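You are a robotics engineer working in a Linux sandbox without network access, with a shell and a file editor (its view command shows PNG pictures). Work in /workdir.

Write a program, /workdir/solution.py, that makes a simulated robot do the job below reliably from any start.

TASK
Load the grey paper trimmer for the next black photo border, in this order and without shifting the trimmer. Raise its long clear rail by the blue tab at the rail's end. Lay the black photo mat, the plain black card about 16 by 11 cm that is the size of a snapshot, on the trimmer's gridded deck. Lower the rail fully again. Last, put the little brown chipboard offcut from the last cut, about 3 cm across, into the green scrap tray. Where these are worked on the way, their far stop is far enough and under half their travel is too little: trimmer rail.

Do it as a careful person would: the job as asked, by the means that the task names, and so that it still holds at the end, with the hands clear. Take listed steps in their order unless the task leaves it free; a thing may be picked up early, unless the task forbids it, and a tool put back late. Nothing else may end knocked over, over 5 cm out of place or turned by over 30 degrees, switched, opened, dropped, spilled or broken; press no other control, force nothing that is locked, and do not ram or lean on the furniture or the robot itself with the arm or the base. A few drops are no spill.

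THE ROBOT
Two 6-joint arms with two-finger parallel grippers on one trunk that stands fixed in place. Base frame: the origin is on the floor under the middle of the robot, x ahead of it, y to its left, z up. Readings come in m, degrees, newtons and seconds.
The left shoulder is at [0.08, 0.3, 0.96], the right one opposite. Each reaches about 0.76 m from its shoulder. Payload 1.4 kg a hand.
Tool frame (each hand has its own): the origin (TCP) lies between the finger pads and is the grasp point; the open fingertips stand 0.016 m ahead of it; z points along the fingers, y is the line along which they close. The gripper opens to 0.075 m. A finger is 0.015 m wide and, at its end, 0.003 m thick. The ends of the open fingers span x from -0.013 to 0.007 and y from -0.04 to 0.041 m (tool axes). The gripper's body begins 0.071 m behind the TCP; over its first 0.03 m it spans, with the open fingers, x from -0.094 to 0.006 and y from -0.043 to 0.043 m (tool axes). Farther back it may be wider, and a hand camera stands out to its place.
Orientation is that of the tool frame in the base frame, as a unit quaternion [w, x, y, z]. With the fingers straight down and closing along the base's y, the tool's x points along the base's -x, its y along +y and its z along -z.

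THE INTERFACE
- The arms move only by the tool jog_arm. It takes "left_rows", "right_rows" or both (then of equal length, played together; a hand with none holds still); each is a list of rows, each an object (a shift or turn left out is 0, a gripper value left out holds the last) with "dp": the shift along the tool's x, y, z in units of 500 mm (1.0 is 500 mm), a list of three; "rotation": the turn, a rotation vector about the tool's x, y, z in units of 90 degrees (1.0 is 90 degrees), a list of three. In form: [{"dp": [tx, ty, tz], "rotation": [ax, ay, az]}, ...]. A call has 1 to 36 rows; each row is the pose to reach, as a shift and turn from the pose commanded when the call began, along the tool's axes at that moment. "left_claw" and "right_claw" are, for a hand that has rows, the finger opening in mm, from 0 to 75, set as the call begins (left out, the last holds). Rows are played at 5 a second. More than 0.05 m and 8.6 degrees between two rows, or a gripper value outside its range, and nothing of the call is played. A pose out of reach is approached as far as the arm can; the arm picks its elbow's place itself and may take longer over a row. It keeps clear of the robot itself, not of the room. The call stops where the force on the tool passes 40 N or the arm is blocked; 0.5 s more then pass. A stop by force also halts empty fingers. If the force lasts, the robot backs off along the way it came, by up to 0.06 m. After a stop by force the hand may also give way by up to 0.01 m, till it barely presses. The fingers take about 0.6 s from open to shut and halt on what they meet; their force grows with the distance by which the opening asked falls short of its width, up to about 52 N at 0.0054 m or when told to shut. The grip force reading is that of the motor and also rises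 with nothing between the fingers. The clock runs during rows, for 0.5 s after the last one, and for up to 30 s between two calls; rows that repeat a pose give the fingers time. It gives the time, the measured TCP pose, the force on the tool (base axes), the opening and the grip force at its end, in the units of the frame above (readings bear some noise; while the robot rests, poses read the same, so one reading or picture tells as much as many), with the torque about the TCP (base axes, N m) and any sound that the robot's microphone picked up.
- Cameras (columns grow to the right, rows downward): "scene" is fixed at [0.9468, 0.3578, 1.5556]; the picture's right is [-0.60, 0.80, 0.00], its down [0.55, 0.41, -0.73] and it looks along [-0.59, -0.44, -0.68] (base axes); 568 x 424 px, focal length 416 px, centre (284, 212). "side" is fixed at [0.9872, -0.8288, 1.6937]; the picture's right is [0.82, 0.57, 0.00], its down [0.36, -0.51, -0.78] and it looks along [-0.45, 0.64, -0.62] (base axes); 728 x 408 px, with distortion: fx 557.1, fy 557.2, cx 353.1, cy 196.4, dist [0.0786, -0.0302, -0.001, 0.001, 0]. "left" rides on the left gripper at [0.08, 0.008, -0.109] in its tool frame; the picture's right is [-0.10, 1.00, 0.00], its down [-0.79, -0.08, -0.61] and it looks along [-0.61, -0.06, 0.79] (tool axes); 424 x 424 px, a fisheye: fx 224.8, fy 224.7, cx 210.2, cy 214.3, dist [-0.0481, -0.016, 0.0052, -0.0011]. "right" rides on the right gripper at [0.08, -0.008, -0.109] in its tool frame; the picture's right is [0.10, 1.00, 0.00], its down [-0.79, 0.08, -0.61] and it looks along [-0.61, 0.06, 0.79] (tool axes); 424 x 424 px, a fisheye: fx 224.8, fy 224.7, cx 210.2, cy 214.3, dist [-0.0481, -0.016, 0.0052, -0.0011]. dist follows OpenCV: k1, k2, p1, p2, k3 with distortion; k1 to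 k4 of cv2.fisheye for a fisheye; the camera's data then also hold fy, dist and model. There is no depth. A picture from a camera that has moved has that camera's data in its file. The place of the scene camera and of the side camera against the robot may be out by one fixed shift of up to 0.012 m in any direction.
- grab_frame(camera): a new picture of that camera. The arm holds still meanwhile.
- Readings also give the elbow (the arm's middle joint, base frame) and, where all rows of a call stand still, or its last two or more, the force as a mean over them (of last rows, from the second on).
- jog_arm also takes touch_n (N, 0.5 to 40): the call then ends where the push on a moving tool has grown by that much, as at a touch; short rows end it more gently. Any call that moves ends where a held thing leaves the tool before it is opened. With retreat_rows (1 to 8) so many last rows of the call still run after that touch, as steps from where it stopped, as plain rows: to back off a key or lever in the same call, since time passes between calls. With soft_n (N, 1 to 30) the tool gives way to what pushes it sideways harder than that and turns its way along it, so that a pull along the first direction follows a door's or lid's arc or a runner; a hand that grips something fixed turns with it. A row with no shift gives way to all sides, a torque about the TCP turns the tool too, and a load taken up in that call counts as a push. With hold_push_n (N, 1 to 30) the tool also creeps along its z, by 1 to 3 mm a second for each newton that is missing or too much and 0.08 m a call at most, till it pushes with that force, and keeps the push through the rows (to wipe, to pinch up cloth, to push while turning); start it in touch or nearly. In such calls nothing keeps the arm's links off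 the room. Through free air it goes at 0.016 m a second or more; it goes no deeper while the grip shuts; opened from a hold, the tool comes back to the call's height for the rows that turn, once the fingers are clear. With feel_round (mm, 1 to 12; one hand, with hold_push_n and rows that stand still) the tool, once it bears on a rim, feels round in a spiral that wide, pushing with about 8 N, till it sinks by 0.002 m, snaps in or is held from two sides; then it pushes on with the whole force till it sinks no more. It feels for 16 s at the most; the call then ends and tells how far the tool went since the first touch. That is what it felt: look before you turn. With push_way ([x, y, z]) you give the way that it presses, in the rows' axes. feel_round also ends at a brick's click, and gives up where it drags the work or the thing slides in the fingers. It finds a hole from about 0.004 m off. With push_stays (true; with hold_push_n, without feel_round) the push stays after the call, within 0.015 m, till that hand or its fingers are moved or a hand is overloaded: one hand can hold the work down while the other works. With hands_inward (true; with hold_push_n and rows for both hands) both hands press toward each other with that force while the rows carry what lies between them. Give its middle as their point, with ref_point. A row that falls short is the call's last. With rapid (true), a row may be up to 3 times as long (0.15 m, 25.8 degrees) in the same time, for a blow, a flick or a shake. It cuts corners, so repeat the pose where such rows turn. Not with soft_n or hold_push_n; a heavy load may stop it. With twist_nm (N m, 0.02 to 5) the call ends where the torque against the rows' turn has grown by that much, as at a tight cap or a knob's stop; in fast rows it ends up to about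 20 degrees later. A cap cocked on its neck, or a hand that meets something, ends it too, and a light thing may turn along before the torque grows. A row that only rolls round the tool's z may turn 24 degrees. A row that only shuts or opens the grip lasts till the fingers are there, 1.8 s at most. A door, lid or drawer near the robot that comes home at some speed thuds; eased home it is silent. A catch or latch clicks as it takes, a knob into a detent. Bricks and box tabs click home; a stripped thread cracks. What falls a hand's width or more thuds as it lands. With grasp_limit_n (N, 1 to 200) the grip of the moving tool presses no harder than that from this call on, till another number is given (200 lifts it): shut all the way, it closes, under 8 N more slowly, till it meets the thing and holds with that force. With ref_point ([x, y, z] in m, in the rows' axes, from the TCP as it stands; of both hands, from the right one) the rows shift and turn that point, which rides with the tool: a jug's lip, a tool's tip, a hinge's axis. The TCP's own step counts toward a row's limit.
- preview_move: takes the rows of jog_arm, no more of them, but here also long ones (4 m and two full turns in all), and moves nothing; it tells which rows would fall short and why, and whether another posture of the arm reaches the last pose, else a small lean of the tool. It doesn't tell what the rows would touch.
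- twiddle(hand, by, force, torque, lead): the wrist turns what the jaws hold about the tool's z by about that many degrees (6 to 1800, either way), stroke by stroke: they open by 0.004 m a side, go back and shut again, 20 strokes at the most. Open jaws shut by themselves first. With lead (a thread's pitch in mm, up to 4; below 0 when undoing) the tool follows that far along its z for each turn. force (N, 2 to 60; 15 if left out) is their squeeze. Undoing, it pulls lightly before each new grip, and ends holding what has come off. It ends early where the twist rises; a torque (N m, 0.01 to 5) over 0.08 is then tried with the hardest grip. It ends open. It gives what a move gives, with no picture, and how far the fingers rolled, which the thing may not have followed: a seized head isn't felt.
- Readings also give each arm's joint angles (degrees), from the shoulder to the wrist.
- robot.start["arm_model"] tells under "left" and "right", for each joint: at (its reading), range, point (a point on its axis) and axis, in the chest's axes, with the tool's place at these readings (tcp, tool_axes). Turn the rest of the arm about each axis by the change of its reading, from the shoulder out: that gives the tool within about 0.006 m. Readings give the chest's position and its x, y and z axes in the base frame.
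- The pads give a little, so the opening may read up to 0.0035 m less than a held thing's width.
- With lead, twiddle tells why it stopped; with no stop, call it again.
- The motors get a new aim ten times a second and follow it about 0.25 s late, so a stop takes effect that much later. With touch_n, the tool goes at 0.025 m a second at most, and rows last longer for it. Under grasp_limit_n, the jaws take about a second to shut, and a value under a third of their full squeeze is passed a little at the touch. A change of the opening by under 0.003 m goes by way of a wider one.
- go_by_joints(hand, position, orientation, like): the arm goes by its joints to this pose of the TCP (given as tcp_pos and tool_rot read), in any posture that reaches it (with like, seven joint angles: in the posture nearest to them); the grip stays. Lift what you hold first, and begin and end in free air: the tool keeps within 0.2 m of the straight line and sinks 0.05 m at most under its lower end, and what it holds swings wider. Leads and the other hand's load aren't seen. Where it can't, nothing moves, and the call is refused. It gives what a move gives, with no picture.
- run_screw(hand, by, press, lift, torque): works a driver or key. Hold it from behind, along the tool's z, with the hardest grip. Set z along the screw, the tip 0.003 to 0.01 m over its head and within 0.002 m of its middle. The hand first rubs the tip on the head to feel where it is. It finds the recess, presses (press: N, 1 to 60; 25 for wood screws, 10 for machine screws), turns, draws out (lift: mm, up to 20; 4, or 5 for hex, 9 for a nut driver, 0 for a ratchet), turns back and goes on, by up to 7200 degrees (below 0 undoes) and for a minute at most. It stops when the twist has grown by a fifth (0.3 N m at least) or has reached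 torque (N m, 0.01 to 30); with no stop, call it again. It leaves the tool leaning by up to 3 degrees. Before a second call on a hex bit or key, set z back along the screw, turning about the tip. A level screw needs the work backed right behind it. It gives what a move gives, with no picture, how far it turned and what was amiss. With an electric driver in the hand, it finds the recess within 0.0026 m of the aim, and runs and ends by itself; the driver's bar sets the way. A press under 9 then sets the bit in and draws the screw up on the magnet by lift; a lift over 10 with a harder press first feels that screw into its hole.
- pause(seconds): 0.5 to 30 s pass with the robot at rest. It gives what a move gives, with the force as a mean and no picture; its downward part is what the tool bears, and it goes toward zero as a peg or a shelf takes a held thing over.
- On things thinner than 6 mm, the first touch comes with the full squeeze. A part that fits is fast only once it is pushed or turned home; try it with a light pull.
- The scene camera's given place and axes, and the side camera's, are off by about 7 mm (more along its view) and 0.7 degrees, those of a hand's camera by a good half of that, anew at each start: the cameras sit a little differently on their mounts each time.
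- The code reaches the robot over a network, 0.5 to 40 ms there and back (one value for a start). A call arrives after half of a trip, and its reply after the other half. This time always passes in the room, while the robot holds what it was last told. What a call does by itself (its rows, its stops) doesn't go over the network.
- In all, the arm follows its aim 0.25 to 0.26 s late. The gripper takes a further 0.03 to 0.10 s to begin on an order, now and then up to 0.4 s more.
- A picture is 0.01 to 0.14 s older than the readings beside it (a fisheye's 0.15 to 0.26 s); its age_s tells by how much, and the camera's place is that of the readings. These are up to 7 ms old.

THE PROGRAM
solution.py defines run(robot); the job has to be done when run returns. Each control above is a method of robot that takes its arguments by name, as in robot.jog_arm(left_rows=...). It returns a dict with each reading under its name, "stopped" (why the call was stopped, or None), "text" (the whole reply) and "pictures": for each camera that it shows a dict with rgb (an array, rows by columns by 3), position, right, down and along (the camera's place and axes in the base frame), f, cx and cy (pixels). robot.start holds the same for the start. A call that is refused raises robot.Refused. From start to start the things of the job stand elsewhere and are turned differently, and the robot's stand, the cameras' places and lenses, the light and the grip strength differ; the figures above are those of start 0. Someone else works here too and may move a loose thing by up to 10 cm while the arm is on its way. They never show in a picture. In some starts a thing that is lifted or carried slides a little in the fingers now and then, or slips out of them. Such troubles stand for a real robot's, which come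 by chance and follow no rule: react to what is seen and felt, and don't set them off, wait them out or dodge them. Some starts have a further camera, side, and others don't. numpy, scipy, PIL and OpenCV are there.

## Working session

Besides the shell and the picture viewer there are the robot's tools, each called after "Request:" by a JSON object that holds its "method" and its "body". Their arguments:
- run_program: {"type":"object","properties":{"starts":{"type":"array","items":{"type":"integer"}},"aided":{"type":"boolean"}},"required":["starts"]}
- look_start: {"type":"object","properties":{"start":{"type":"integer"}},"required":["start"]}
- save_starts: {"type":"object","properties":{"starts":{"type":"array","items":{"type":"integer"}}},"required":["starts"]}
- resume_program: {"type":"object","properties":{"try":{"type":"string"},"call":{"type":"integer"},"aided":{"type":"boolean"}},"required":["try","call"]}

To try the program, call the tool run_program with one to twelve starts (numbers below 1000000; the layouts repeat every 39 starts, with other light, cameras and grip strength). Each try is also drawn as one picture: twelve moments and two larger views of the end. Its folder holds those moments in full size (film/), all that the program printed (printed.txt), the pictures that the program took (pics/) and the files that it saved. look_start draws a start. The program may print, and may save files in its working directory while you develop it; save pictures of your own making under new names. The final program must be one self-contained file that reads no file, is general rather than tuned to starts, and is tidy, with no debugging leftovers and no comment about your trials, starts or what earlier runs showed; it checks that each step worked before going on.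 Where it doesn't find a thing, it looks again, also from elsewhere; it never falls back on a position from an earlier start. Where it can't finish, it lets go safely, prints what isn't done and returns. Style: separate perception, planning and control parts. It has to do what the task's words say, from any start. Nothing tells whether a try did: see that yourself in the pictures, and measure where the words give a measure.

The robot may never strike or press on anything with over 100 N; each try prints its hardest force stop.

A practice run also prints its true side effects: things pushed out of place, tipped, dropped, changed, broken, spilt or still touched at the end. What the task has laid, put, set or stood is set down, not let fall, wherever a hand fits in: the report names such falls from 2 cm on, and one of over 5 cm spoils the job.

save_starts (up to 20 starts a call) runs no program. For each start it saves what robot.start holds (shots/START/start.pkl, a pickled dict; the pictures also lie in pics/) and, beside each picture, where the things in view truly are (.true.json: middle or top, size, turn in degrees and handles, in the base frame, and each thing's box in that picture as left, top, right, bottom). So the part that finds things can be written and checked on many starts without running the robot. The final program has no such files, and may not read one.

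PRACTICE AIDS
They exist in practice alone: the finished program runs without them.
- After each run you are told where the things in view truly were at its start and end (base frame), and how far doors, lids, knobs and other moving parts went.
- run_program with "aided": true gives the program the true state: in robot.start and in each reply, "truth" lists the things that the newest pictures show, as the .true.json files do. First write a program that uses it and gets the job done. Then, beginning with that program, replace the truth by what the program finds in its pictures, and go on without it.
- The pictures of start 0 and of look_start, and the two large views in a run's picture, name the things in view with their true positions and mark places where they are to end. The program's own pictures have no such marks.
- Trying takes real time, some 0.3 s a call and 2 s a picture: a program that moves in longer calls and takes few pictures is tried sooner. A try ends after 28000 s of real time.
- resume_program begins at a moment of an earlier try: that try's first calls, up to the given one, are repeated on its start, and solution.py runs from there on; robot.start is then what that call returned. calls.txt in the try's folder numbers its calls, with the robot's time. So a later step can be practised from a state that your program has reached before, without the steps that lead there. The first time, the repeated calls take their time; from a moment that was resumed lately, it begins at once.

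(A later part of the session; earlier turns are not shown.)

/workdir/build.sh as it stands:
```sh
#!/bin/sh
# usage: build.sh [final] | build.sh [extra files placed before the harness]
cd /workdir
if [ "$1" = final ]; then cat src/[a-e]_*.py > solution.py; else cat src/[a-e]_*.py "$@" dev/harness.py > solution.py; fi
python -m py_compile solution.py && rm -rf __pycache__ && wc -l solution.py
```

```bash
cd /workdir && ./build.sh && wc -l src/*.py && cat src/c_planning.py
```

```text
1860 solution.py
  201 src/a_geometry.py
  613 src/b_perception.py
  474 src/c_planning.py
  108 src/d_control.py
  388 src/e_job.py
 1784 total

# ======================================================================================
# Planning
# ======================================================================================

TOLERANCE = 0.0015
HOVER = 0.048 * UP
OVERHANG, CARRY_HEIGHT = 0.037, 0.016
TAB_OPENING, RELEASE_OPENING = 0.028, 0.036
UPRIGHT = 45 * DEG


class Goal(namedtuple("Goal", "point R opening spot firmness margin",
                      defaults=(FINGERTIP, (20, 20, 20), 0.008))):
    """The tool's `spot` is to be at `point`. Each of its axes is drawn towards that of R
    with its own firmness, and all but the fingers' ends keep `margin` from everything."""

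    def shifted(self, shift):
        return self._replace(point=self.point + shift)

    def amended(self, shift):
        """The goal to aim at where the arm is known to miss by the opposite of this shift."""
        return self._replace(point=self.point + shift, margin=self.margin - np.linalg.norm(shift))

    def towards(self, other, share):
        swing = turn(share * turn_vector(other.R @ self.R.T))
        return other._replace(point=self.point + share * (other.point - self.point),
                              spot=self.spot + share * (other.spot - self.spot), R=swing @ self.R)


class Posture(namedtuple("Posture", "q cost miss")):
    """Joints for a goal, how far they turn the tool from it, and how far they miss it."""

    @property
    def feasible(self):
        return self.miss < TOLERANCE


def shares(steps):
    """The ends of equal parts of a way, of which there are a few more than `steps`."""
    return np.linspace(0, 1, int(steps) + 2)[1:]


def box(pose, xs, ys, zs):
    return pose @ Pose(np.mean([xs, ys, zs], axis=1)), np.ptp([xs, ys, zs], axis=1) / 2


def box_distances(points, centres, axes, halves):
    beyond = np.abs((points - centres) @ axes) - halves
    return np.linalg.norm(beyond.clip(0), axis=-1) + beyond.max(-1).clip(None, 0)


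Hull = namedtuple("Hull", "tool centres centres_as_read radii")


def arm_hull(world, side, q, opening):
    """Spheres round the arm from the fingers' ends, which come first, to the elbow."""
    tool, tool_as_read, joints = world.corrected(side, q)
    half = opening / 2
    paired = [[0.002, half + 0.002, 0.014, 0.003], [-0.006, half + 0.005, -0.02, 0.012],
              [-0.024, half + 0.006, -0.021, 0.008], [-0.043, half + 0.009, -0.04, 0.011],
              [-0.063, half + 0.012, -0.054, 0.014], [-0.081, half + 0.013, -0.061, 0.017],
              *([x, half + 0.027, -0.06, 0.005] for x in (0.002, -0.02, -0.042)),
              *([x, 0.032, -0.082, 0.013] for x in (-0.005, -0.044, -0.083))]
    middle = [[0.088, world.mounts[side].p[1], -0.12, 0.019], [0.04, 0, -0.12, 0.012],
              [-0.07, 0, -0.095, 0.025], [-0.043, 0, -0.12, 0.037], [-0.043, 0, -0.165, 0.037]]
    hand = np.array([[x, sign * y, z, r] for x, y, z, r in paired for sign in (1, -1)] + middle)
    wrist_motor = 1.8 * joints[4] - 0.8 * tool_as_read(hand[-1, :3])
    links = np.vstack([wrist_motor, np.linspace(joints[3], joints[2], 5)])
    return Hull(tool, *(np.vstack([pose(hand[:, :3]), links]) for pose in (tool, tool_as_read)),
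                np.r_[hand[:, 3], 0.038, 0.048, np.full(4, 0.043)])


class Planner:
    """Postures and paths for one arm, among the things as they are known now."""

    # How far the joints keep from their limits, and the elbow from being straight.
    LOW_MARGIN, HIGH_MARGIN = np.radians([[4, 4, 24, 3, 10, 3], [4, 4, 6, 3, 10, 3]])
    BENT_ELBOW = 45 * DEG
    STRICTNESS = 2000
    # Among the gaps from obstacles to spheres: those from the things to the fingers' ends.
    WORKING_GAPS = np.s_[3:, :4]

    def __init__(self, world, side, other):
        self.world, self.side, self.kinematics = world, side, world.kinematics[side]
        self.low = self.kinematics.low + self.LOW_MARGIN
        self.high = self.kinematics.high - self.HIGH_MARGIN
        self.other_arm = arm_hull(world, other.side, other.q, other.opening)
        poses, halves = zip(*self.obstacles())
        self.boxes = (np.array([[pose.p] for pose in poses]), np.array([pose.R for pose in poses]),
                      np.array(halves)[:, None])

    def obstacles(self):
        world = self.world
        yield box(Pose(np.zeros(3)), *zip(BEAM_LOW + 0.004, BEAM_HIGH - 0.004))
        for kinematics in world.kinematics.values():
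            yield box(Pose(kinematics.points[0]), (-0.05, 0.05), (-0.05, 0.05), (-0.06, 0.08))
        if "edge" in world.slots:
            yield box(world.pose("edge"), (-2, 2), (0, 2), (-0.2, 0))
        else:
            yield box(Pose(world.table_z * UP), (-2, 2), (-2, 2), (-0.2, 0))
        if "trimmer" in world.slots:
            trimmer = world.pose("trimmer")
            yield box(trimmer, BASE_X, BASE_Y, (-DECK_HEIGHT, 0))
            yield box(trimmer, BASE_X, (0.13, BASE_Y[1]), (0, 0.015))
            if world.rail_angle is not None:
                yield box(rail_pose(trimmer, world.rail_angle), RAIL_X, (TAB_Y[0], HINGE[1]), TAB_Z)
        if world.tray:
            for side, wall in itertools.product((-1, 1), (0, 1)):
                extent = spans(TRAY_SIZE)
                extent[wall] = side * (TRAY_SIZE[wall] / 2 - np.array([0, 0.003]))
                yield box(world.tray, *extent, (0, TRAY_HEIGHT))

    def tool(self, q):
        return self.world.corrected(self.side, q)[0]

    def gaps(self, q, opening, in_air=False):
        """The tool's pose and the free distance round each sphere of the arm. Unless the
        hand is to be in the air, the fingers' ends only have to avoid the robot itself."""
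        hull, other = arm_hull(self.world, self.side, q, opening), self.other_arm
        to_boxes = box_distances(hull.centres, *self.boxes)
        if not in_air:
            to_boxes[self.WORKING_GAPS] = np.inf
        to_arm = (np.linalg.norm(hull.centres - other.centres[:, None], axis=-1)
                  - other.radii[:, None] - 0.03)
        # The robot itself stops where its readings put the arm against its body.
        to_body = box_distances(hull.centres_as_read, *(part[0] for part in self.boxes)) - 0.002
        return hull.tool, np.min([to_boxes.min(0), to_arm.min(0), to_body], axis=0) - hull.radii

    def azimuth(self, point):
        x, y, _ = point - self.kinematics.points[0]
        return np.arctan2(y, x)

    def leaning(self, point, lean, roll=0.0):
        """The tool pointing down at a point, leaning away from the shoulder and rolled."""
        bearing = self.azimuth(point)
        pointing = np.sin(lean) * heading(bearing) - np.cos(lean) * UP
        return tool_axes(pointing, heading(bearing + np.pi / 2)) @ turn(roll * UP)

    def solve(self, goal, seed, tether=0.2):
        """The posture that meets the goal best while it is drawn towards `seed`."""
        def faults(q):
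            tool, gaps = self.gaps(q, goal.opening)
            musts = np.r_[tool(goal.spot) - goal.point, (goal.margin - gaps).clip(0)]
            wishes = ((tool.R - goal.R) * goal.firmness).ravel()
            return self.STRICTNESS * musts, wishes, np.r_[tether * (q - seed), 5 * max(self.BENT_ELBOW - q[2], 0)]

        q = least_squares(lambda q: np.concatenate(faults(q)),
                          np.clip(seed, self.low + 1e-4, self.high - 1e-4),
                          bounds=(self.low, self.high), xtol=1e-4, ftol=1e-4, max_nfev=60).x
        musts, wishes, _ = faults(q)
        return Posture(q, wishes @ wishes, np.abs(musts).max() / self.STRICTNESS)

    def posture(self, goal):
        """The best posture for the goal, whatever the arm's present one."""
        pose, seeds = Pose(goal.point - goal.R @ goal.spot, goal.R), []
        swivel = self.kinematics.axes[0, 2] * self.azimuth(pose([0, 0, -0.17]))
        for wrist in (0.9, -0.3):
            guess = np.array([swivel, 0.6, 1.5, wrist, np.pi / 2, 0])
            seeds.append(self.kinematics.inverse(pose, guess, self.low, self.high))
        return self.solve(goal, min(seeds, key=lambda seed: seed[1])[0])

    def along(self, goals, seed, step=0.02, tolerance=TOLERANCE):
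        """Postures along straight lines through the goals, or None where that cannot be done."""
        line = goals[:1]
        for start, end in zip(goals, goals[1:]):
            size = max(np.linalg.norm(end.point - start.point),
                       0.12 * np.linalg.norm(turn_vector(end.R @ start.R.T)))
            line += [start.towards(end, share) for share in shares(size / step)]
        postures = [self.solve(line[0], seed)]
        for start, end in zip(line, line[1:]):
            if postures[-1].miss > tolerance:
                return None
            q = postures[-1].q
            reached = self.solve(end, q)
            # Near the wrist's singularity the joints go far, and would stray from the line.
            postures += [self.solve(start.towards(end, share), q + share * (reached.q - q), 3)
                         for share in shares(np.abs(reached.q - q).max() / (14 * step))[:-1]]
            postures.append(reached)
        return postures if max(posture.miss for posture in postures) < tolerance else None

    def transit(self, start, end, opening):
        """Waypoints in joint space from one posture to another through free air."""
        def room(q):
            return self.gaps(q, opening, in_air=True)[1]

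        needed = np.minimum(np.minimum(room(start), room(end)) - 0.003, 0.035)

        def clear(a, b):
            steps = np.linspace(a, b, int(np.abs(b - a).max() / 0.04) + 2)
            return all((room(q) > needed).all() for q in steps[::-1])

        rng = np.random.default_rng(0)
        for spread in np.linspace(0, 0.8, 400):
            via = np.clip((start + end) / 2 + spread * rng.normal(size=6), self.low, self.high)
            if clear(start, via) and clear(end, via):
                return [via, end]
        return None


def look_goal(planner, point, distance, lean, roll):
    """The hand camera looking past the fingers at a point."""
    spot = planner.world.mounts[planner.side](distance * unit([0, -0.25, 1]))
    return Goal(point, planner.leaning(point, lean, roll), WIDE_OPEN, spot, (5, 5, 5), 0.04)


def rail_goal(trimmer, angle, finger):
    """The tab between the fingers, which come from the deck's side, and against the lower
    finger (-1) or the upper (1). There is so much play that they cannot drag the trimmer."""
    rail = rail_pose(trimmer, angle)
    dip = np.interp(angle, [3 * DEG, 40 * DEG], [27 * DEG, 8 * DEG])
    inward = np.interp(angle, [4 * DEG, 12 * DEG], [0.007, 0.01])
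    point = rail([TAB_X[0], TAB_Y[0] + inward, np.interp(finger, [-1, 1], TAB_Z)])
    return Goal(point, rail.R @ tool_axes([np.cos(dip), 0.12, -np.sin(dip)], UP), TAB_OPENING,
                FINGERTIP + [0, finger * TAB_OPENING / 2, -0.015], (2, 5, 2), 0.006)


def plan_swing(trimmer, start, end):
    """Goals for turning the rail between two angles: the way in, the swing, the way out."""
    def finger(angle):
        # Near upright the rail has to be pulled down; lower, it sinks by its own weight.
        return -1 if end > start else np.interp(angle, [45 * DEG, 85 * DEG], [-1, 1])

    def way_out(angle):
        loose = rail_goal(trimmer, angle - 1.2 * DEG, finger(angle))
        if angle > UPRIGHT:
            return [loose, loose.shifted(-0.075 * trimmer.R[:, 0])]
        rail = rail_pose(trimmer, angle)
        beside = loose.shifted(-0.03 * rail.R[:, 1])
        return [loose, beside, beside.shifted(0.06 * rail.R[:, 2])]

    angles = start + (end - start) * shares(abs(end - start) / (3 * DEG))
    return way_out(start)[::-1], [rail_goal(trimmer, a, finger(a)) for a in angles], way_out(end)


def sideways(bearing, dip, flip):
    """The tool pointing along a bearing and a little down, one finger over the other."""
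    return tool_axes(np.cos(dip) * heading(bearing) - np.sin(dip) * UP, flip * UP)


Slide = namedtuple("Slide", "cost q goals target")


def plan_slide(planner, route, on_deck):
    """How the fingertips can slide the mat through the poses of a route, or None.
    They are shut, unless they have to turn the mat."""
    trimmer, edge = planner.world.pose("trimmer"), planner.world.pose("edge")
    turning = abs(wrapped(route[-1].yaw - route[0].yaw)) > 8 * DEG
    opening, firmness = (0.04, (2, 20, 2)) if turning else (0, (6, 6, 6))
    spots = [spot for spot in itertools.product((0, 0.03, -0.03, 0.06, -0.06), (0, 0.038, -0.038), [0])
             if outside(np.array(spot), *spans(MAT_SIZE)) < -0.01 - opening / 2]
    best = None
    for spot, roll in itertools.product(sorted(spots, key=np.linalg.norm), (0, 1, -1)):
        if best and np.linalg.norm(spot) > best.cost:
            break
        points = np.array([mat(spot) for mat in route])
        local = trimmer.local(points) * [1, 1, 0]
        if on_deck:
            points, room = trimmer(local), -outside(local, DECK_X, DECK_Y) - 0.003
        else:
            points[:, 2], room = edge.p[2], outside(local, BASE_X, BASE_Y) - 0.03
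        if min(room.min(), edge.local(points)[:, 1].min() - 0.012) < opening / 2:
            continue
        first = Goal(points[0], planner.leaning(points[0], 0, roll), opening, FINGERTIP, (1, 1, 3), 0.015)
        posture = planner.posture(first)
        R = first.R if turning else planner.tool(posture.q).R
        goals = [first._replace(point=point, R=turn((mat.yaw - route[0].yaw) * UP) @ R, firmness=firmness)
                 for point, mat in zip(points, route)]
        if path := planner.along([goals[0].shifted(HOVER), *goals], posture.q, 0.05):
            cost = np.linalg.norm(spot) + 0.004 * (posture.cost + path[-1].cost)
            if not best or cost < best.cost:
                best = Slide(cost, path[0].q, goals, route[-1])
    return best


def plan_slide_on_deck(planner):
    """A slide that brings the mat onto the deck, square if that can be done, provided
    that some of it lies there already. Or None."""
    mat, trimmer = planner.world.pose("mat"), planner.world.pose("trimmer")
    middle = trimmer([0, trimmer.local(mat.p)[1].clip(-0.04, 0.02), 0])
    square = turn(wrapped(trimmer.yaw - mat.yaw, np.pi / 2) * UP) @ mat.R
    return (plan_slide(planner, [mat, Pose(middle, square)], True)
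            or plan_slide(planner, [mat, Pose(middle, mat.R)], True))


def route_clearance(world, route):
    """The least distance from the sliding mat to the other things, once it is under way."""
    others = [world.pose("trimmer")(outline(rectangle(BASE_X, BASE_Y), [DARKER] * 4).points)]
    if world.tray:
        others.append(world.tray(outline(centred_rectangle(TRAY_SIZE), [DARKER] * 4).points))
    if world.offcut:
        others.append(world.offcut(np.c_[OFFCUT_OUTLINE, np.zeros(4)]))
    steps = np.vstack([np.linspace([*a.p[:2], a.yaw], [*b.p[:2], a.yaw + wrapped(b.yaw - a.yaw)], 15)
                       for a, b in zip(route, route[1:])])
    gaps = [outside(Pose.flat(*step).local(np.vstack(others)), *spans(MAT_SIZE)).min() for step in steps]
    return min(gaps) - min(gaps[0] - 0.002, 0.006)


def plan_slide_to_edge(planner):
    """A slide past the other things to where the mat overhangs the table and can be pinched."""
    world = planner.world
    edge = world.pose("edge")
    mat = edge.inverse() @ world.pose("mat")
    (x, y, _), trimmer_x = mat.p, edge.local(world.pose("trimmer").p)[0]
    away, square = np.sign(x - trimmer_x), mat.yaw - wrapped(mat.yaw, np.pi)
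    end_y = MAT_SIZE[1] / 2 - OVERHANG
    for end_x in trimmer_x + away * np.array([0.21, 0.23, 0.25, 0.28]):
        wide_x = x + away * 0.04
        detours = ([], [(x, end_y)], [(end_x, y)], [(wide_x, y), (wide_x, end_y)])
        routes = [[edge @ mat, *(edge @ Pose.flat(*point, square) for point in [*vias, (end_x, end_y)])]
                  for vias in detours]
        routes = [route for route in routes if route_clearance(world, route) > 0]
        if routes and plan_pinch(planner, routes[0][-1]):
            for route in routes:
                if slide := plan_slide(planner, route, False):
                    return slide
    return None


def overhang(edge, mat, along):
    """How far the mat stands out over the table's edge at a place along that edge."""
    depths = np.arange(0, 0.12, 0.0005)
    points = mat.local(edge([[along, -depth, 0] for depth in depths]))
    return depths[outside(points, *spans(MAT_SIZE)) < 0].max(initial=0)


def wedge_goals(R, pivot, width, bite):
    """The stages in which the fingers shut on the mat's overhang. It stays wedged between the
    lower finger and the upper one's tip, and tilts up about its far side to lie along them."""
    flip, incline = np.sign(R[2, 1]), np.arccos(abs(R[2, 1]))
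    inward, goals = unit(flip * R[:, 1] * [1, 1, 0]), []
    widest = bite * np.sin(incline)
    for gap in np.linspace(widest, 0, int(widest / LEAST_CLAW_STEP) + 1):
        slope = incline - np.arcsin(gap / bite)
        tilt = max(slope - 12 * DEG, slope / 6) + DEG
        goals.append(Goal(pivot + (width - bite) * (np.sin(tilt) * UP - np.cos(tilt) * inward), R,
                          gap + 0.001, FINGERTIP + [0, flip * gap / 2, 0], (30, 30, 30), 0.01))
    return goals[:-1] + [goals[-1]._replace(opening=0)]


Pinch = namedtuple("Pinch", "q way_in stages held")


def plan_pinch(planner, mat):
    """How to take the overhanging mat, with the fingers as level as the room allows. Or None."""
    def awkwardness(choice):
        incline, slant, offset, flip = choice
        may_slide_off = incline > 45 * DEG
        return incline + 0.5 * abs(slant) + 200 * offset ** 2 - 0.5 * flip + 1.5 * may_slide_off

    choices = itertools.product(np.radians([12, 24, 34, 43, 52]), np.radians([0, 10, -20, 20]),
                                (0, 0.017, 0.033, 0.047, -0.033), (1, -1))
    pinches = (try_pinch(planner, mat, *choice) for choice in sorted(choices, key=awkwardness))
    return next(filter(None, pinches), None)


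def try_pinch(planner, mat, incline, slant, offset, flip):
    """The pinch at `offset` along the table's edge from the mat's middle, if it can be done."""
    edge = planner.world.pose("edge")
    place = edge.local(mat.p)[0] + offset
    far = edge.local(mat(centred_rectangle(MAT_SIZE)))[:, 1].max()
    free = overhang(edge, mat, place)
    bite = min(0.03, (free - 0.007) / np.cos(incline) ** 2, free + 0.003)
    if bite < 0.019 / np.sqrt(np.cos(incline)):
        return None
    flat = sideways(edge.yaw + np.pi / 2 + slant, 0, flip)
    R = turn(-incline * edge.R[:, 0]) @ flat
    stages = wedge_goals(R, edge([place, far, 0]), far + free, bite)
    around = stages[0]._replace(opening=stages[0].opening + 0.03)
    before = around.shifted(-(bite * np.cos(incline) + 0.012) * R[:, 2])
    above = before.shifted(HOVER)._replace(firmness=(8, 4, 4))
    postures = [planner.posture(before)]
    for goal in (before, around, stages[0], stages[-1]):
        postures.append(planner.solve(goal, postures[-1].q))
        if not postures[-1].feasible or postures[-1].cost > 9:
            return None
    rising = planner.along([before, above], postures[0].q)
    rim = FINGERTIP - [0, 0, bite * (1 + np.cos(incline)) / 2]
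    held = Pose(edge([place, -free, 0]) - flat @ rim, flat).inverse() @ mat
    if rising and plan_carry(planner, postures[-1].q, held):
        return Pinch(rising[-1].q, [above, before, around], stages, held)
    return None


def release_goals(tip, bearing, flip):
    """Goals that let the mat's near side down at a point of the deck. The opened fingers
    tip up until it slides off the lower one, on which it would otherwise stay."""
    lower_tip = FINGERTIP - [0, flip * RELEASE_OPENING / 2, 0]
    opened, tipped = (Goal(tip + 0.007 * UP, sideways(bearing, dip * DEG, flip), RELEASE_OPENING,
                           lower_tip, firmness, 0.003)
                      for dip, firmness in ((30, (18, 6, 6)), (72, (4, 12, 2))))
    back = tipped.shifted(0.004 * UP - 0.015 * heading(bearing))
    return [opened, tipped, back, back.shifted(HOVER)._replace(firmness=(2, 5, 2))]


def far_side(held):
    """The middle of the held mat's far side, in the tool frame."""
    return np.r_[held.p[:2], held(centred_rectangle(MAT_SIZE))[:, 2].max()]


Carry = namedtuple("Carry", "path over release target")


def plan_carry(planner, q, held):
    """How to carry the mat, whose pose in the tool frame is `held`, low over the table
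    and to let it down square on the deck. Or None."""
    tool, trimmer = planner.tool(q), planner.world.pose("trimmer")
    flip = np.sign(tool.R[2, 1])
    bearing = tool.yaw - flip * np.pi / 2
    skew = (Pose(np.zeros(3), sideways(0, 0, flip)) @ held).yaw
    foot = far_side(held)

    def carried(point, bearing):
        return Goal(np.r_[point[:2], trimmer.p[2] + CARRY_HEIGHT], sideways(bearing, 13 * DEG, flip),
                    0, foot, (15, 3, 3), 0.01)

    def effort(choice):
        swing, nearer, leeway = choice
        return abs(swing) + 20 * nearer + 2 * leeway

    raised = carried(tool(foot), bearing)
    now = raised._replace(point=tool(foot), R=tool.R)
    swings = wrapped(trimmer.yaw - skew - bearing, np.pi / 2) + np.arange(-2, 3) * np.pi / 2
    for swing, nearer, leeway in sorted(itertools.product(swings, (0, 0.07), (1, 3)), key=effort):
        end, flat = bearing + swing, sideways(bearing + swing, 0, flip)
        target = Pose(trimmer([0, -nearer, 0]), turn((end + skew) * UP))
        # The mat goes a little farther as it slides off the finger.
        laid = Pose(target.p - flat @ held.p - 0.014 * heading(end), flat)
        release = release_goals(laid(FINGERTIP) - 0.009 * heading(end), end, flip)
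        if any(planner.posture(goal).cost > 8 * leeway for goal in release[:2]):
            continue
        over = carried(laid(foot), end)
        midway = carried((raised.point + over.point) / 2, bearing + swing / 2)
        path = planner.along([now, raised, midway, over], q)
        lowering = path and planner.along([over, release[0]], path[-1].q)
        if (lowering and max(posture.cost for posture in path) < 20 + 5 * leeway
                and lowering[-1].cost < 4 * leeway and planner.along(release, lowering[-1].q, 0.04)):
            dip = np.arcsin(-planner.tool(lowering[-1].q).R[2, 2])
            touching = release[0].shifted(0.08 * max(dip - 30 * DEG, 0) * UP)
            return Carry([posture.q for posture in path], over, [touching, *release], target)
    return None


Pick = namedtuple("Pick", "cost q goal")


def plan_pick(planner):
    """The best way to set both fingertips on the table, one on each side of the offcut."""
    offcut, picks = planner.world.offcut, []
    for (normal, width), flip, slant in itertools.product(OFFCUT_GRIPS, (0, np.pi), (0, -0.25, 0.25)):
        R = tool_axes(-UP, heading(offcut.yaw + normal + flip + slant))
        goal = Goal(offcut.p, R, width + 0.013 + 0.012 * abs(slant), FINGERTIP, (0, 120, 2), 0.01)
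        posture = planner.posture(goal)
        above = planner.solve(goal.shifted(HOVER), posture.q)
        if posture.feasible and above.feasible and posture.cost < 6:
            tips = planner.gaps(planner.solve(goal.shifted(0.012 * UP), posture.q).q, goal.opening, True)[1]
            cost = posture.cost + 80 * width + 4 * abs(slant) + 600 * max(0.008 - tips.min(), 0)
            picks.append(Pick(cost, above.q, goal))
    return min(picks, key=lambda pick: pick.cost, default=None)


def plan_drop(planner, q):
    """Goals that take the held offcut over the tray's wall and down to its floor. Or None."""
    tray, tool = planner.world.tray, planner.tool(q)
    here = Goal(tool(FINGERTIP), tool.R, 0.025, FINGERTIP, (1, 3, 3), 0.008)
    nearer = -heading(planner.azimuth(tray.p)) @ tray.R * np.r_[TRAY_SIZE / 2 - 0.03, 0]
    for shift in (0, 0.5, 1, -0.5, -1):
        floor = tray(shift * nearer + (TRAY_FLOOR + 0.006) * UP)
        swing = turn((planner.azimuth(floor) - planner.azimuth(here.point)) * UP)
        down = here._replace(point=floor, R=swing @ tool.R)
        goals = [here, down.shifted(HOVER - (floor - tray.p) * UP), down]
        if planner.along(goals, q, 0.04):
            return goals
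    return None
```

```bash
cd /workdir && cat src/e_job.py
```

```text
# ======================================================================================
# Job
# ======================================================================================

LANDMARKS = ("trimmer", "mat", "edge", "fingers")


def required(result, complaint):
    if not result:
        raise Setback(complaint)
    return result


class Worker:
    """The robot at the table: its arms, its cameras and what it knows."""

    def __init__(self, robot):
        self.robot, self.world = robot, World(robot.start)
        self.arms = {side: Arm(robot, side, self.world.kinematics[side]) for side in SIDES}
        self.arm, self.idle_arm = self.arms["left"], self.arms["right"]
        self.fixed_cameras = [name for name in robot.start["pictures"] if name not in SIDES]
        self.troubles = (Setback, robot.Refused)
        self.foot = FINGERTIP  # the lowest point of what is held, in the tool frame

    def planner(self):
        return Planner(self.world, self.arm.side, self.idle_arm.state)

    def follow(self, path, speed, **options):
        required(self.arm.follow(path, speed, **options), "a move was cut short")

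    def travel(self, q):
        """Go to a posture through free air."""
        path = self.planner().transit(self.arm.aim, q, self.arm.opening)
        self.follow(required(path, "the arm finds no free way"), 0.2)
        if not self.arm.in_step:
            self.arm.swing_to(q)

    def trace(self, goals, speed=0.06, **options):
        """Move along straight lines through the goals."""
        postures = self.planner().along(goals, self.arm.aim, tolerance=3 * TOLERANCE)
        required(postures, "a move is out of reach")
        self.follow([posture.q for posture in postures], speed, **options)

    def approach(self, start, goal):
        """Move to a goal accurately: stop on the way, and make up for the miss found there.
        Gives the goal as it was amended."""
        halt = start.towards(goal, 0.6)
        self.trace([start, halt], 0.03)
        meant = self.planner().tool(self.arm.aim)
        miss = self.world.tool(self.arm.state)(goal.spot) - meant(goal.spot)
        goal = goal.amended(-0.8 * miss.clip(-0.005, 0.005))
        self.trace([halt, goal], 0.02)
        return goal

    def back_off(self):
        """Set down whatever is held, let go, and draw the hand back into free air."""
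        def here(spot):
            tool = self.world.tool(self.arm.state)
            return Goal(tool(spot), tool.R, self.arm.opening, spot, (3, 3, 3), 0.003)

        def go(goal):
            self.arm.follow([self.planner().solve(goal, self.arm.aim, tether=1).q], 0.04)

        with contextlib.suppress(*self.troubles):
            self.arm.rest()
            if self.arm.holding:
                goal = here(self.foot)
                drop = goal.point[2] - self.world.ground(goal.point)[2] - TRAY_FLOOR
                go(goal.shifted(-max(drop, 0) * UP))
            if self.arm.opening > self.arm.commanded_opening:
                self.arm.grip(self.arm.opening + 0.014)
            goal = here(FINGERTIP)
            go(goal.shifted(-0.04 * goal.R[:, 2]))
            go(here(FINGERTIP).shifted(0.03 * UP))

    def picture(self, camera):
        arm = self.arms.get(camera)
        view = View(camera, self.robot.grab_frame(camera=camera)["pictures"][camera],
                    arm and arm.state)
        self.world.place_camera(view)
        if arm:
            view.hide_own_gripper(self.world.mount(camera))
        for other in self.arms.values():
            if other is not arm:
                hull = arm_hull(self.world, other.side, other.q, other.opening)
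                view.spheres += [*zip(hull.centres, hull.radii), (hull.tool([-0.01, 0, -0.03]), 0.055)]
        return view

    def overview(self):
        return [self.picture(camera) for camera in self.fixed_cameras]

    def glance(self, names=LANDMARKS):
        """A picture from the hand as it stands, which also refines the estimate."""
        view = self.picture(self.arm.side)
        view.confirmed = self.world.absorb(view, names)
        return view

    def look_at(self, point, distance=0.25, lean=15 * DEG, roll=0.0):
        """Bring the hand camera to a point. Gives its view in a list, empty if out of reach."""
        planner = self.planner()
        posture = planner.posture(look_goal(planner, point, distance, lean, roll))
        if not posture.feasible or not planner.transit(self.arm.aim, posture.q, self.arm.opening):
            return []
        self.travel(posture.q)
        if not self.arm.holding:
            self.arm.grip(WIDE_OPEN)
        return [self.glance()]

    def viewpoints(self, near):
        """Places to look at, all over the table within reach, beginning near a point."""
        steps = 0.13 * np.array(list(itertools.product(range(-5, 6), range(-5, 6), [0])))
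        points = near + np.array(sorted(steps, key=np.linalg.norm)) @ self.world.pose("trimmer").R.T
        points[:, 2] = self.world.table_z
        reach = np.linalg.norm((points - self.arm.kinematics.points[0])[:, :2], axis=1)
        useful = (reach > 0.2) & (reach < 0.75)
        if "edge" in self.world.slots:
            useful &= self.world.pose("edge").local(points)[:, 1] > 0
        return [near, *points[1:][useful[1:]][:14]]


def survey(worker):
    """Find the things, and learn the arm's errors from pictures in varied postures."""
    world, first_views = worker.world, worker.overview()
    for arm in worker.arms.values():
        arm.swing_to(PARKED)
    views = worker.overview()
    locate_trimmer(worker, first_views + views)
    for spot, lean, roll in (([0, 0], 25, 0), ([-0.05, -0.1], 30, -60), ([-0.1, 0.05], 5, 60),
                             ([-0.1, 0.1], 40, 0), ([-0.1, 0], 0, 0)):
        views += worker.look_at(world.pose("trimmer")([*spot, 0]), 0.28, lean * DEG, roll * DEG)
    find_tray(world, views)
    find_mat(world, views)
    views += locate_mat(worker)
    required(find_table_edge(world, views), "the table's edge was not found")
    find_offcut(world, views[-1:], world.pose("mat").p, 0.2)


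def locate_trimmer(worker, views):
    """Find the trimmer in these views, or else by looking over the table from the hand."""
    world, shoulder = worker.world, worker.arm.kinematics.points[0]
    for bearing in np.radians([-30, 0, -60, 30, -30]):
        if find_trimmer(world, views):
            return
        point = np.r_[shoulder[:2], world.table_z] + 0.5 * heading(bearing)
        views = worker.look_at(point, 0.3) + worker.overview()
    raise Setback("the trimmer was not found")


def locate_mat(worker):
    """Measure the mat from close by, searching for it if need be. Gives the view of it."""
    world = worker.world
    for point in worker.viewpoints(world.pose("mat" if "mat" in world.slots else "trimmer").p):
        views = worker.look_at(point, 0.25, 5 * DEG)
        seen = find_mat(world, views)
        if seen and np.linalg.norm(world.pose("mat").p - point) < 0.05:
            return views
        if seen or find_mat(world, views + worker.overview()):
            for roll in (0, 1, -1):
                views = worker.look_at(world.pose("mat").p, 0.25, 5 * DEG, roll)
                if find_mat(world, views):
                    return views
    raise Setback("the mat was not found")


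def locate_tray(worker):
    """Measure the tray from close by, searching for it if need be. Gives the views of it."""
    world = worker.world
    for point in worker.viewpoints((world.tray or world.pose("trimmer")).p):
        views = worker.look_at(point, 0.25, 5 * DEG) + worker.overview()
        if find_tray(world, views):
            if np.linalg.norm(world.tray.p - point) > 0.05:
                views += worker.look_at(world.tray.p, 0.25, 5 * DEG)
                find_tray(world, views)
            return views
    raise Setback("the tray was not found")


def locate_offcut(worker):
    """Search the table for the offcut, and check each likely place from close by."""
    world, rejected = worker.world, []
    for point in worker.viewpoints((world.offcut or world.tray).p):
        views = worker.look_at(point, 0.23)
        for likeness, pose in offcut_candidates(world, views, point, 0.22, count=3):
            if likeness < 0.025 or any(np.linalg.norm(pose.p - other) < 0.015 for other in rejected):
                continue
            close = [view for roll in (-0.6, 0.6) for view in worker.look_at(pose.p, 0.2, 10 * DEG, roll)]
            if find_offcut(world, close, pose.p):
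                return
            rejected.append(pose.p)
    raise Setback("the offcut was not found")


def locate_rail(worker):
    """Measure the trimmer's place and the rail's angle, looking first where the tab should be."""
    world = worker.world
    world.loosen("trimmer", [0.002, 0.002, 0.01, 0, 0.002])
    views = worker.look_at(world.pose("trimmer")([0, -0.05, 0]), 0.27, 25 * DEG)
    if not any("trimmer" in view.confirmed for view in views):
        views += worker.overview()
        if not any(world.absorb(view, ["trimmer"]) for view in views):
            locate_trimmer(worker, views)
    for angle in (world.rail_angle, 0, RAIL_TRAVEL, 0.75 * RAIL_TRAVEL):
        trimmer = world.pose("trimmer")
        near_tab = plan_swing(trimmer, angle, RAIL_TRAVEL - angle)[0][0]
        worker.travel(worker.planner().posture(near_tab.shifted(-0.02 * trimmer.R[:, 0])).q)
        found = measure_rail(world, [worker.glance(), *worker.overview()])
        if found is not None:
            world.rail_angle = found.clip(0, RAIL_TRAVEL) if found > 0.8 * DEG else 0.0
            return world.rail_angle
    raise Setback("the rail's tab was not found")


def turn_rail(worker, end):
    world, arm, start = worker.world, worker.arm, worker.world.rail_angle
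    way_in = plan_swing(world.pose("trimmer"), start, end)[0]
    worker.travel(worker.planner().posture(way_in[0]).q)
    arm.grip(WIDE_OPEN if start > UPRIGHT else TAB_OPENING)
    worker.trace(way_in[:-1])
    worker.glance()
    way_in, swing, way_out = plan_swing(world.pose("trimmer"), start, end)
    world.rail_angle = None
    try:
        at_tab = worker.approach(*way_in[-2:])
        arm.grip(TAB_OPENING)
        worker.trace([at_tab, *swing], 0.08)
        if end > UPRIGHT:
            arm.grip(2 * TAB_OPENING)
        worker.trace([swing[-1], *way_out], 0.05)
    finally:
        world.rail_angle = end


def slide_mat(worker, slide, press):
    world, goals = worker.world, slide.goals
    worker.travel(slide.q)
    if "mat" not in worker.glance().confirmed:
        was = world.pose("mat")
        find_mat(world, [worker.glance(), *worker.overview()])
        required(np.linalg.norm(world.pose("mat").p - was.p) < 0.015, "the mat has been moved")
    worker.arm.grip(0, 10)
    worker.trace([goals[0].shifted(HOVER), goals[0]], 0.04)
    worker.trace(goals[:1], press=press)
    world.expect_mat(slide.target)
    worker.trace(goals, 0.04, press=press)
    worker.trace([goals[-1], goals[-1].shifted(HOVER)], 0.15)


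def pinch_mat(worker, pinch):
    arm, (above, before, around) = worker.arm, pinch.way_in
    arm.grip(around.opening)
    worker.travel(pinch.q)
    worker.glance()
    worker.trace([above, before], 0.05)
    worker.glance()
    worker.world.loosen("mat", [0.005, 0.005, 0.05])
    amendment = worker.approach(before, around).point - around.point
    arm.grip(pinch.stages[0].opening, 30)
    for stage in pinch.stages[1:]:
        # A move ends early when the wedged mat loses touch with a finger, which does no harm.
        with contextlib.suppress(Setback):
            worker.trace([stage.amended(amendment)], **arm.claw(stage.opening, 30))
    arm.rest()
    required(arm.holding, "the fingers missed the mat")
    required(arm.opening < 0.004, "the fingers caught more than the mat")


def carry_mat(worker, held):
    arm = worker.arm
    worker.foot = far_side(held)
    carry = required(plan_carry(worker.planner(), arm.aim, held), "the deck is out of reach")
    worker.follow(carry.path, 0.06)
    required(arm.holding, "the mat slipped out of the fingers")
    worker.world.expect_mat(carry.target)
    touching = worker.approach(carry.over, carry.release[0])
    arm.grip(RELEASE_OPENING)
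    worker.trace([touching, *carry.release[1:]], 0.05)


def mat_lies_on_deck(worker):
    locate_mat(worker)
    corners = worker.world.pose("mat")(centred_rectangle(MAT_SIZE))
    return outside(worker.world.pose("trimmer").local(corners), DECK_X, (DECK_Y[0], 0.135)).max() < -0.008


def advance_mat(worker):
    """Do the next thing that brings the mat nearer to its place on the deck."""
    planner = worker.planner()
    if slide := plan_slide_on_deck(planner):
        slide_mat(worker, slide, 1.5)
    elif pinch := plan_pinch(planner, worker.world.pose("mat")):
        pinch_mat(worker, pinch)
        carry_mat(worker, pinch.held)
    else:
        slide_mat(worker, required(plan_slide_to_edge(planner), "the mat cannot be slid to the edge"), 2.5)


def offcut_lies_in_tray(worker):
    return find_offcut_in_tray(worker.world, locate_tray(worker))


def hover_over_offcut(worker):
    """Bring the hand over the offcut until the picture agrees with the plan. Gives the plan."""
    world = worker.world
    for _ in range(3):
        was, pick = world.offcut, required(plan_pick(worker.planner()), "the offcut is out of reach")
        worker.travel(pick.q)
        if not find_offcut(world, [worker.glance()], was.p, least=0.02):
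            break
        if (np.linalg.norm(world.offcut.p - was.p) < 0.005
                and abs(wrapped(world.offcut.yaw - was.yaw, np.pi)) < 12 * DEG):
            return pick
    raise Setback("the offcut has been moved")


def pick_offcut(worker):
    world, arm = worker.world, worker.arm
    locate_offcut(worker)
    pick = hover_over_offcut(worker)
    arm.grip(pick.goal.opening)
    goal = pick.goal._replace(point=world.offcut.p)
    goal = worker.approach(goal.shifted(HOVER), goal)
    worker.trace([goal], press=1.5)
    worker.foot = FINGERTIP
    arm.grip(0, 10)
    required(arm.holding, "the fingers missed the offcut")
    worker.trace([goal, pick.goal.shifted(HOVER)], 0.05)
    required(arm.holding, "the offcut slipped out of the fingers")


def bin_offcut(worker):
    world, arm = worker.world, worker.arm
    pick_offcut(worker)
    for _ in range(3):
        was = world.tray
        here, above, down = required(plan_drop(worker.planner(), arm.aim), "the tray is out of reach")
        worker.trace([here, above])
        if not find_tray(world, [worker.glance(), *worker.overview()]):
            locate_tray(worker)
        elif np.linalg.norm(world.tray.p - was.p) < 0.012:
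            worker.trace([above, down], 0.03)
            required(arm.holding, "the offcut slipped out of the fingers")
            arm.grip(arm.opening + 0.01)
            worker.trace([down, above], 0.05)
            return
    raise Setback("the tray has been moved")


Step = namedtuple("Step", "name is_done act tries")

STEPS = (
    Step("find the things", lambda worker: "edge" in worker.world.slots, survey, 3),
    Step("raise the rail", lambda worker: locate_rail(worker) > RAIL_TRAVEL - 6 * DEG,
         lambda worker: turn_rail(worker, RAIL_TRAVEL), 4),
    Step("lay the mat on the deck", mat_lies_on_deck, advance_mat, 12),
    Step("lower the rail", lambda worker: locate_rail(worker) == 0,
         lambda worker: turn_rail(worker, 0.0), 4),
    Step("put the offcut into the tray", offcut_lies_in_tray, bin_offcut, 8),
)


def accomplish(worker, step):
    """Look and act in turn until the pictures show that the step is done."""
    trouble = Setback("it did not succeed")
    for tries_left in range(step.tries, -1, -1):
        try:
            if step.is_done(worker):
                return
            if tries_left:
                step.act(worker)
        except worker.troubles as error:
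            trouble = error
            worker.back_off()
    raise trouble


def run(robot):
    worker = Worker(robot)
    for number, step in enumerate(STEPS):
        try:
            accomplish(worker, step)
        except worker.troubles as error:
            print(f"Could not {step.name}: {error}.")
            print("Not done:", "; ".join(undone.name for undone in STEPS[number:]))
            break
    with contextlib.suppress(*worker.troubles):
        worker.travel(PARKED)
```

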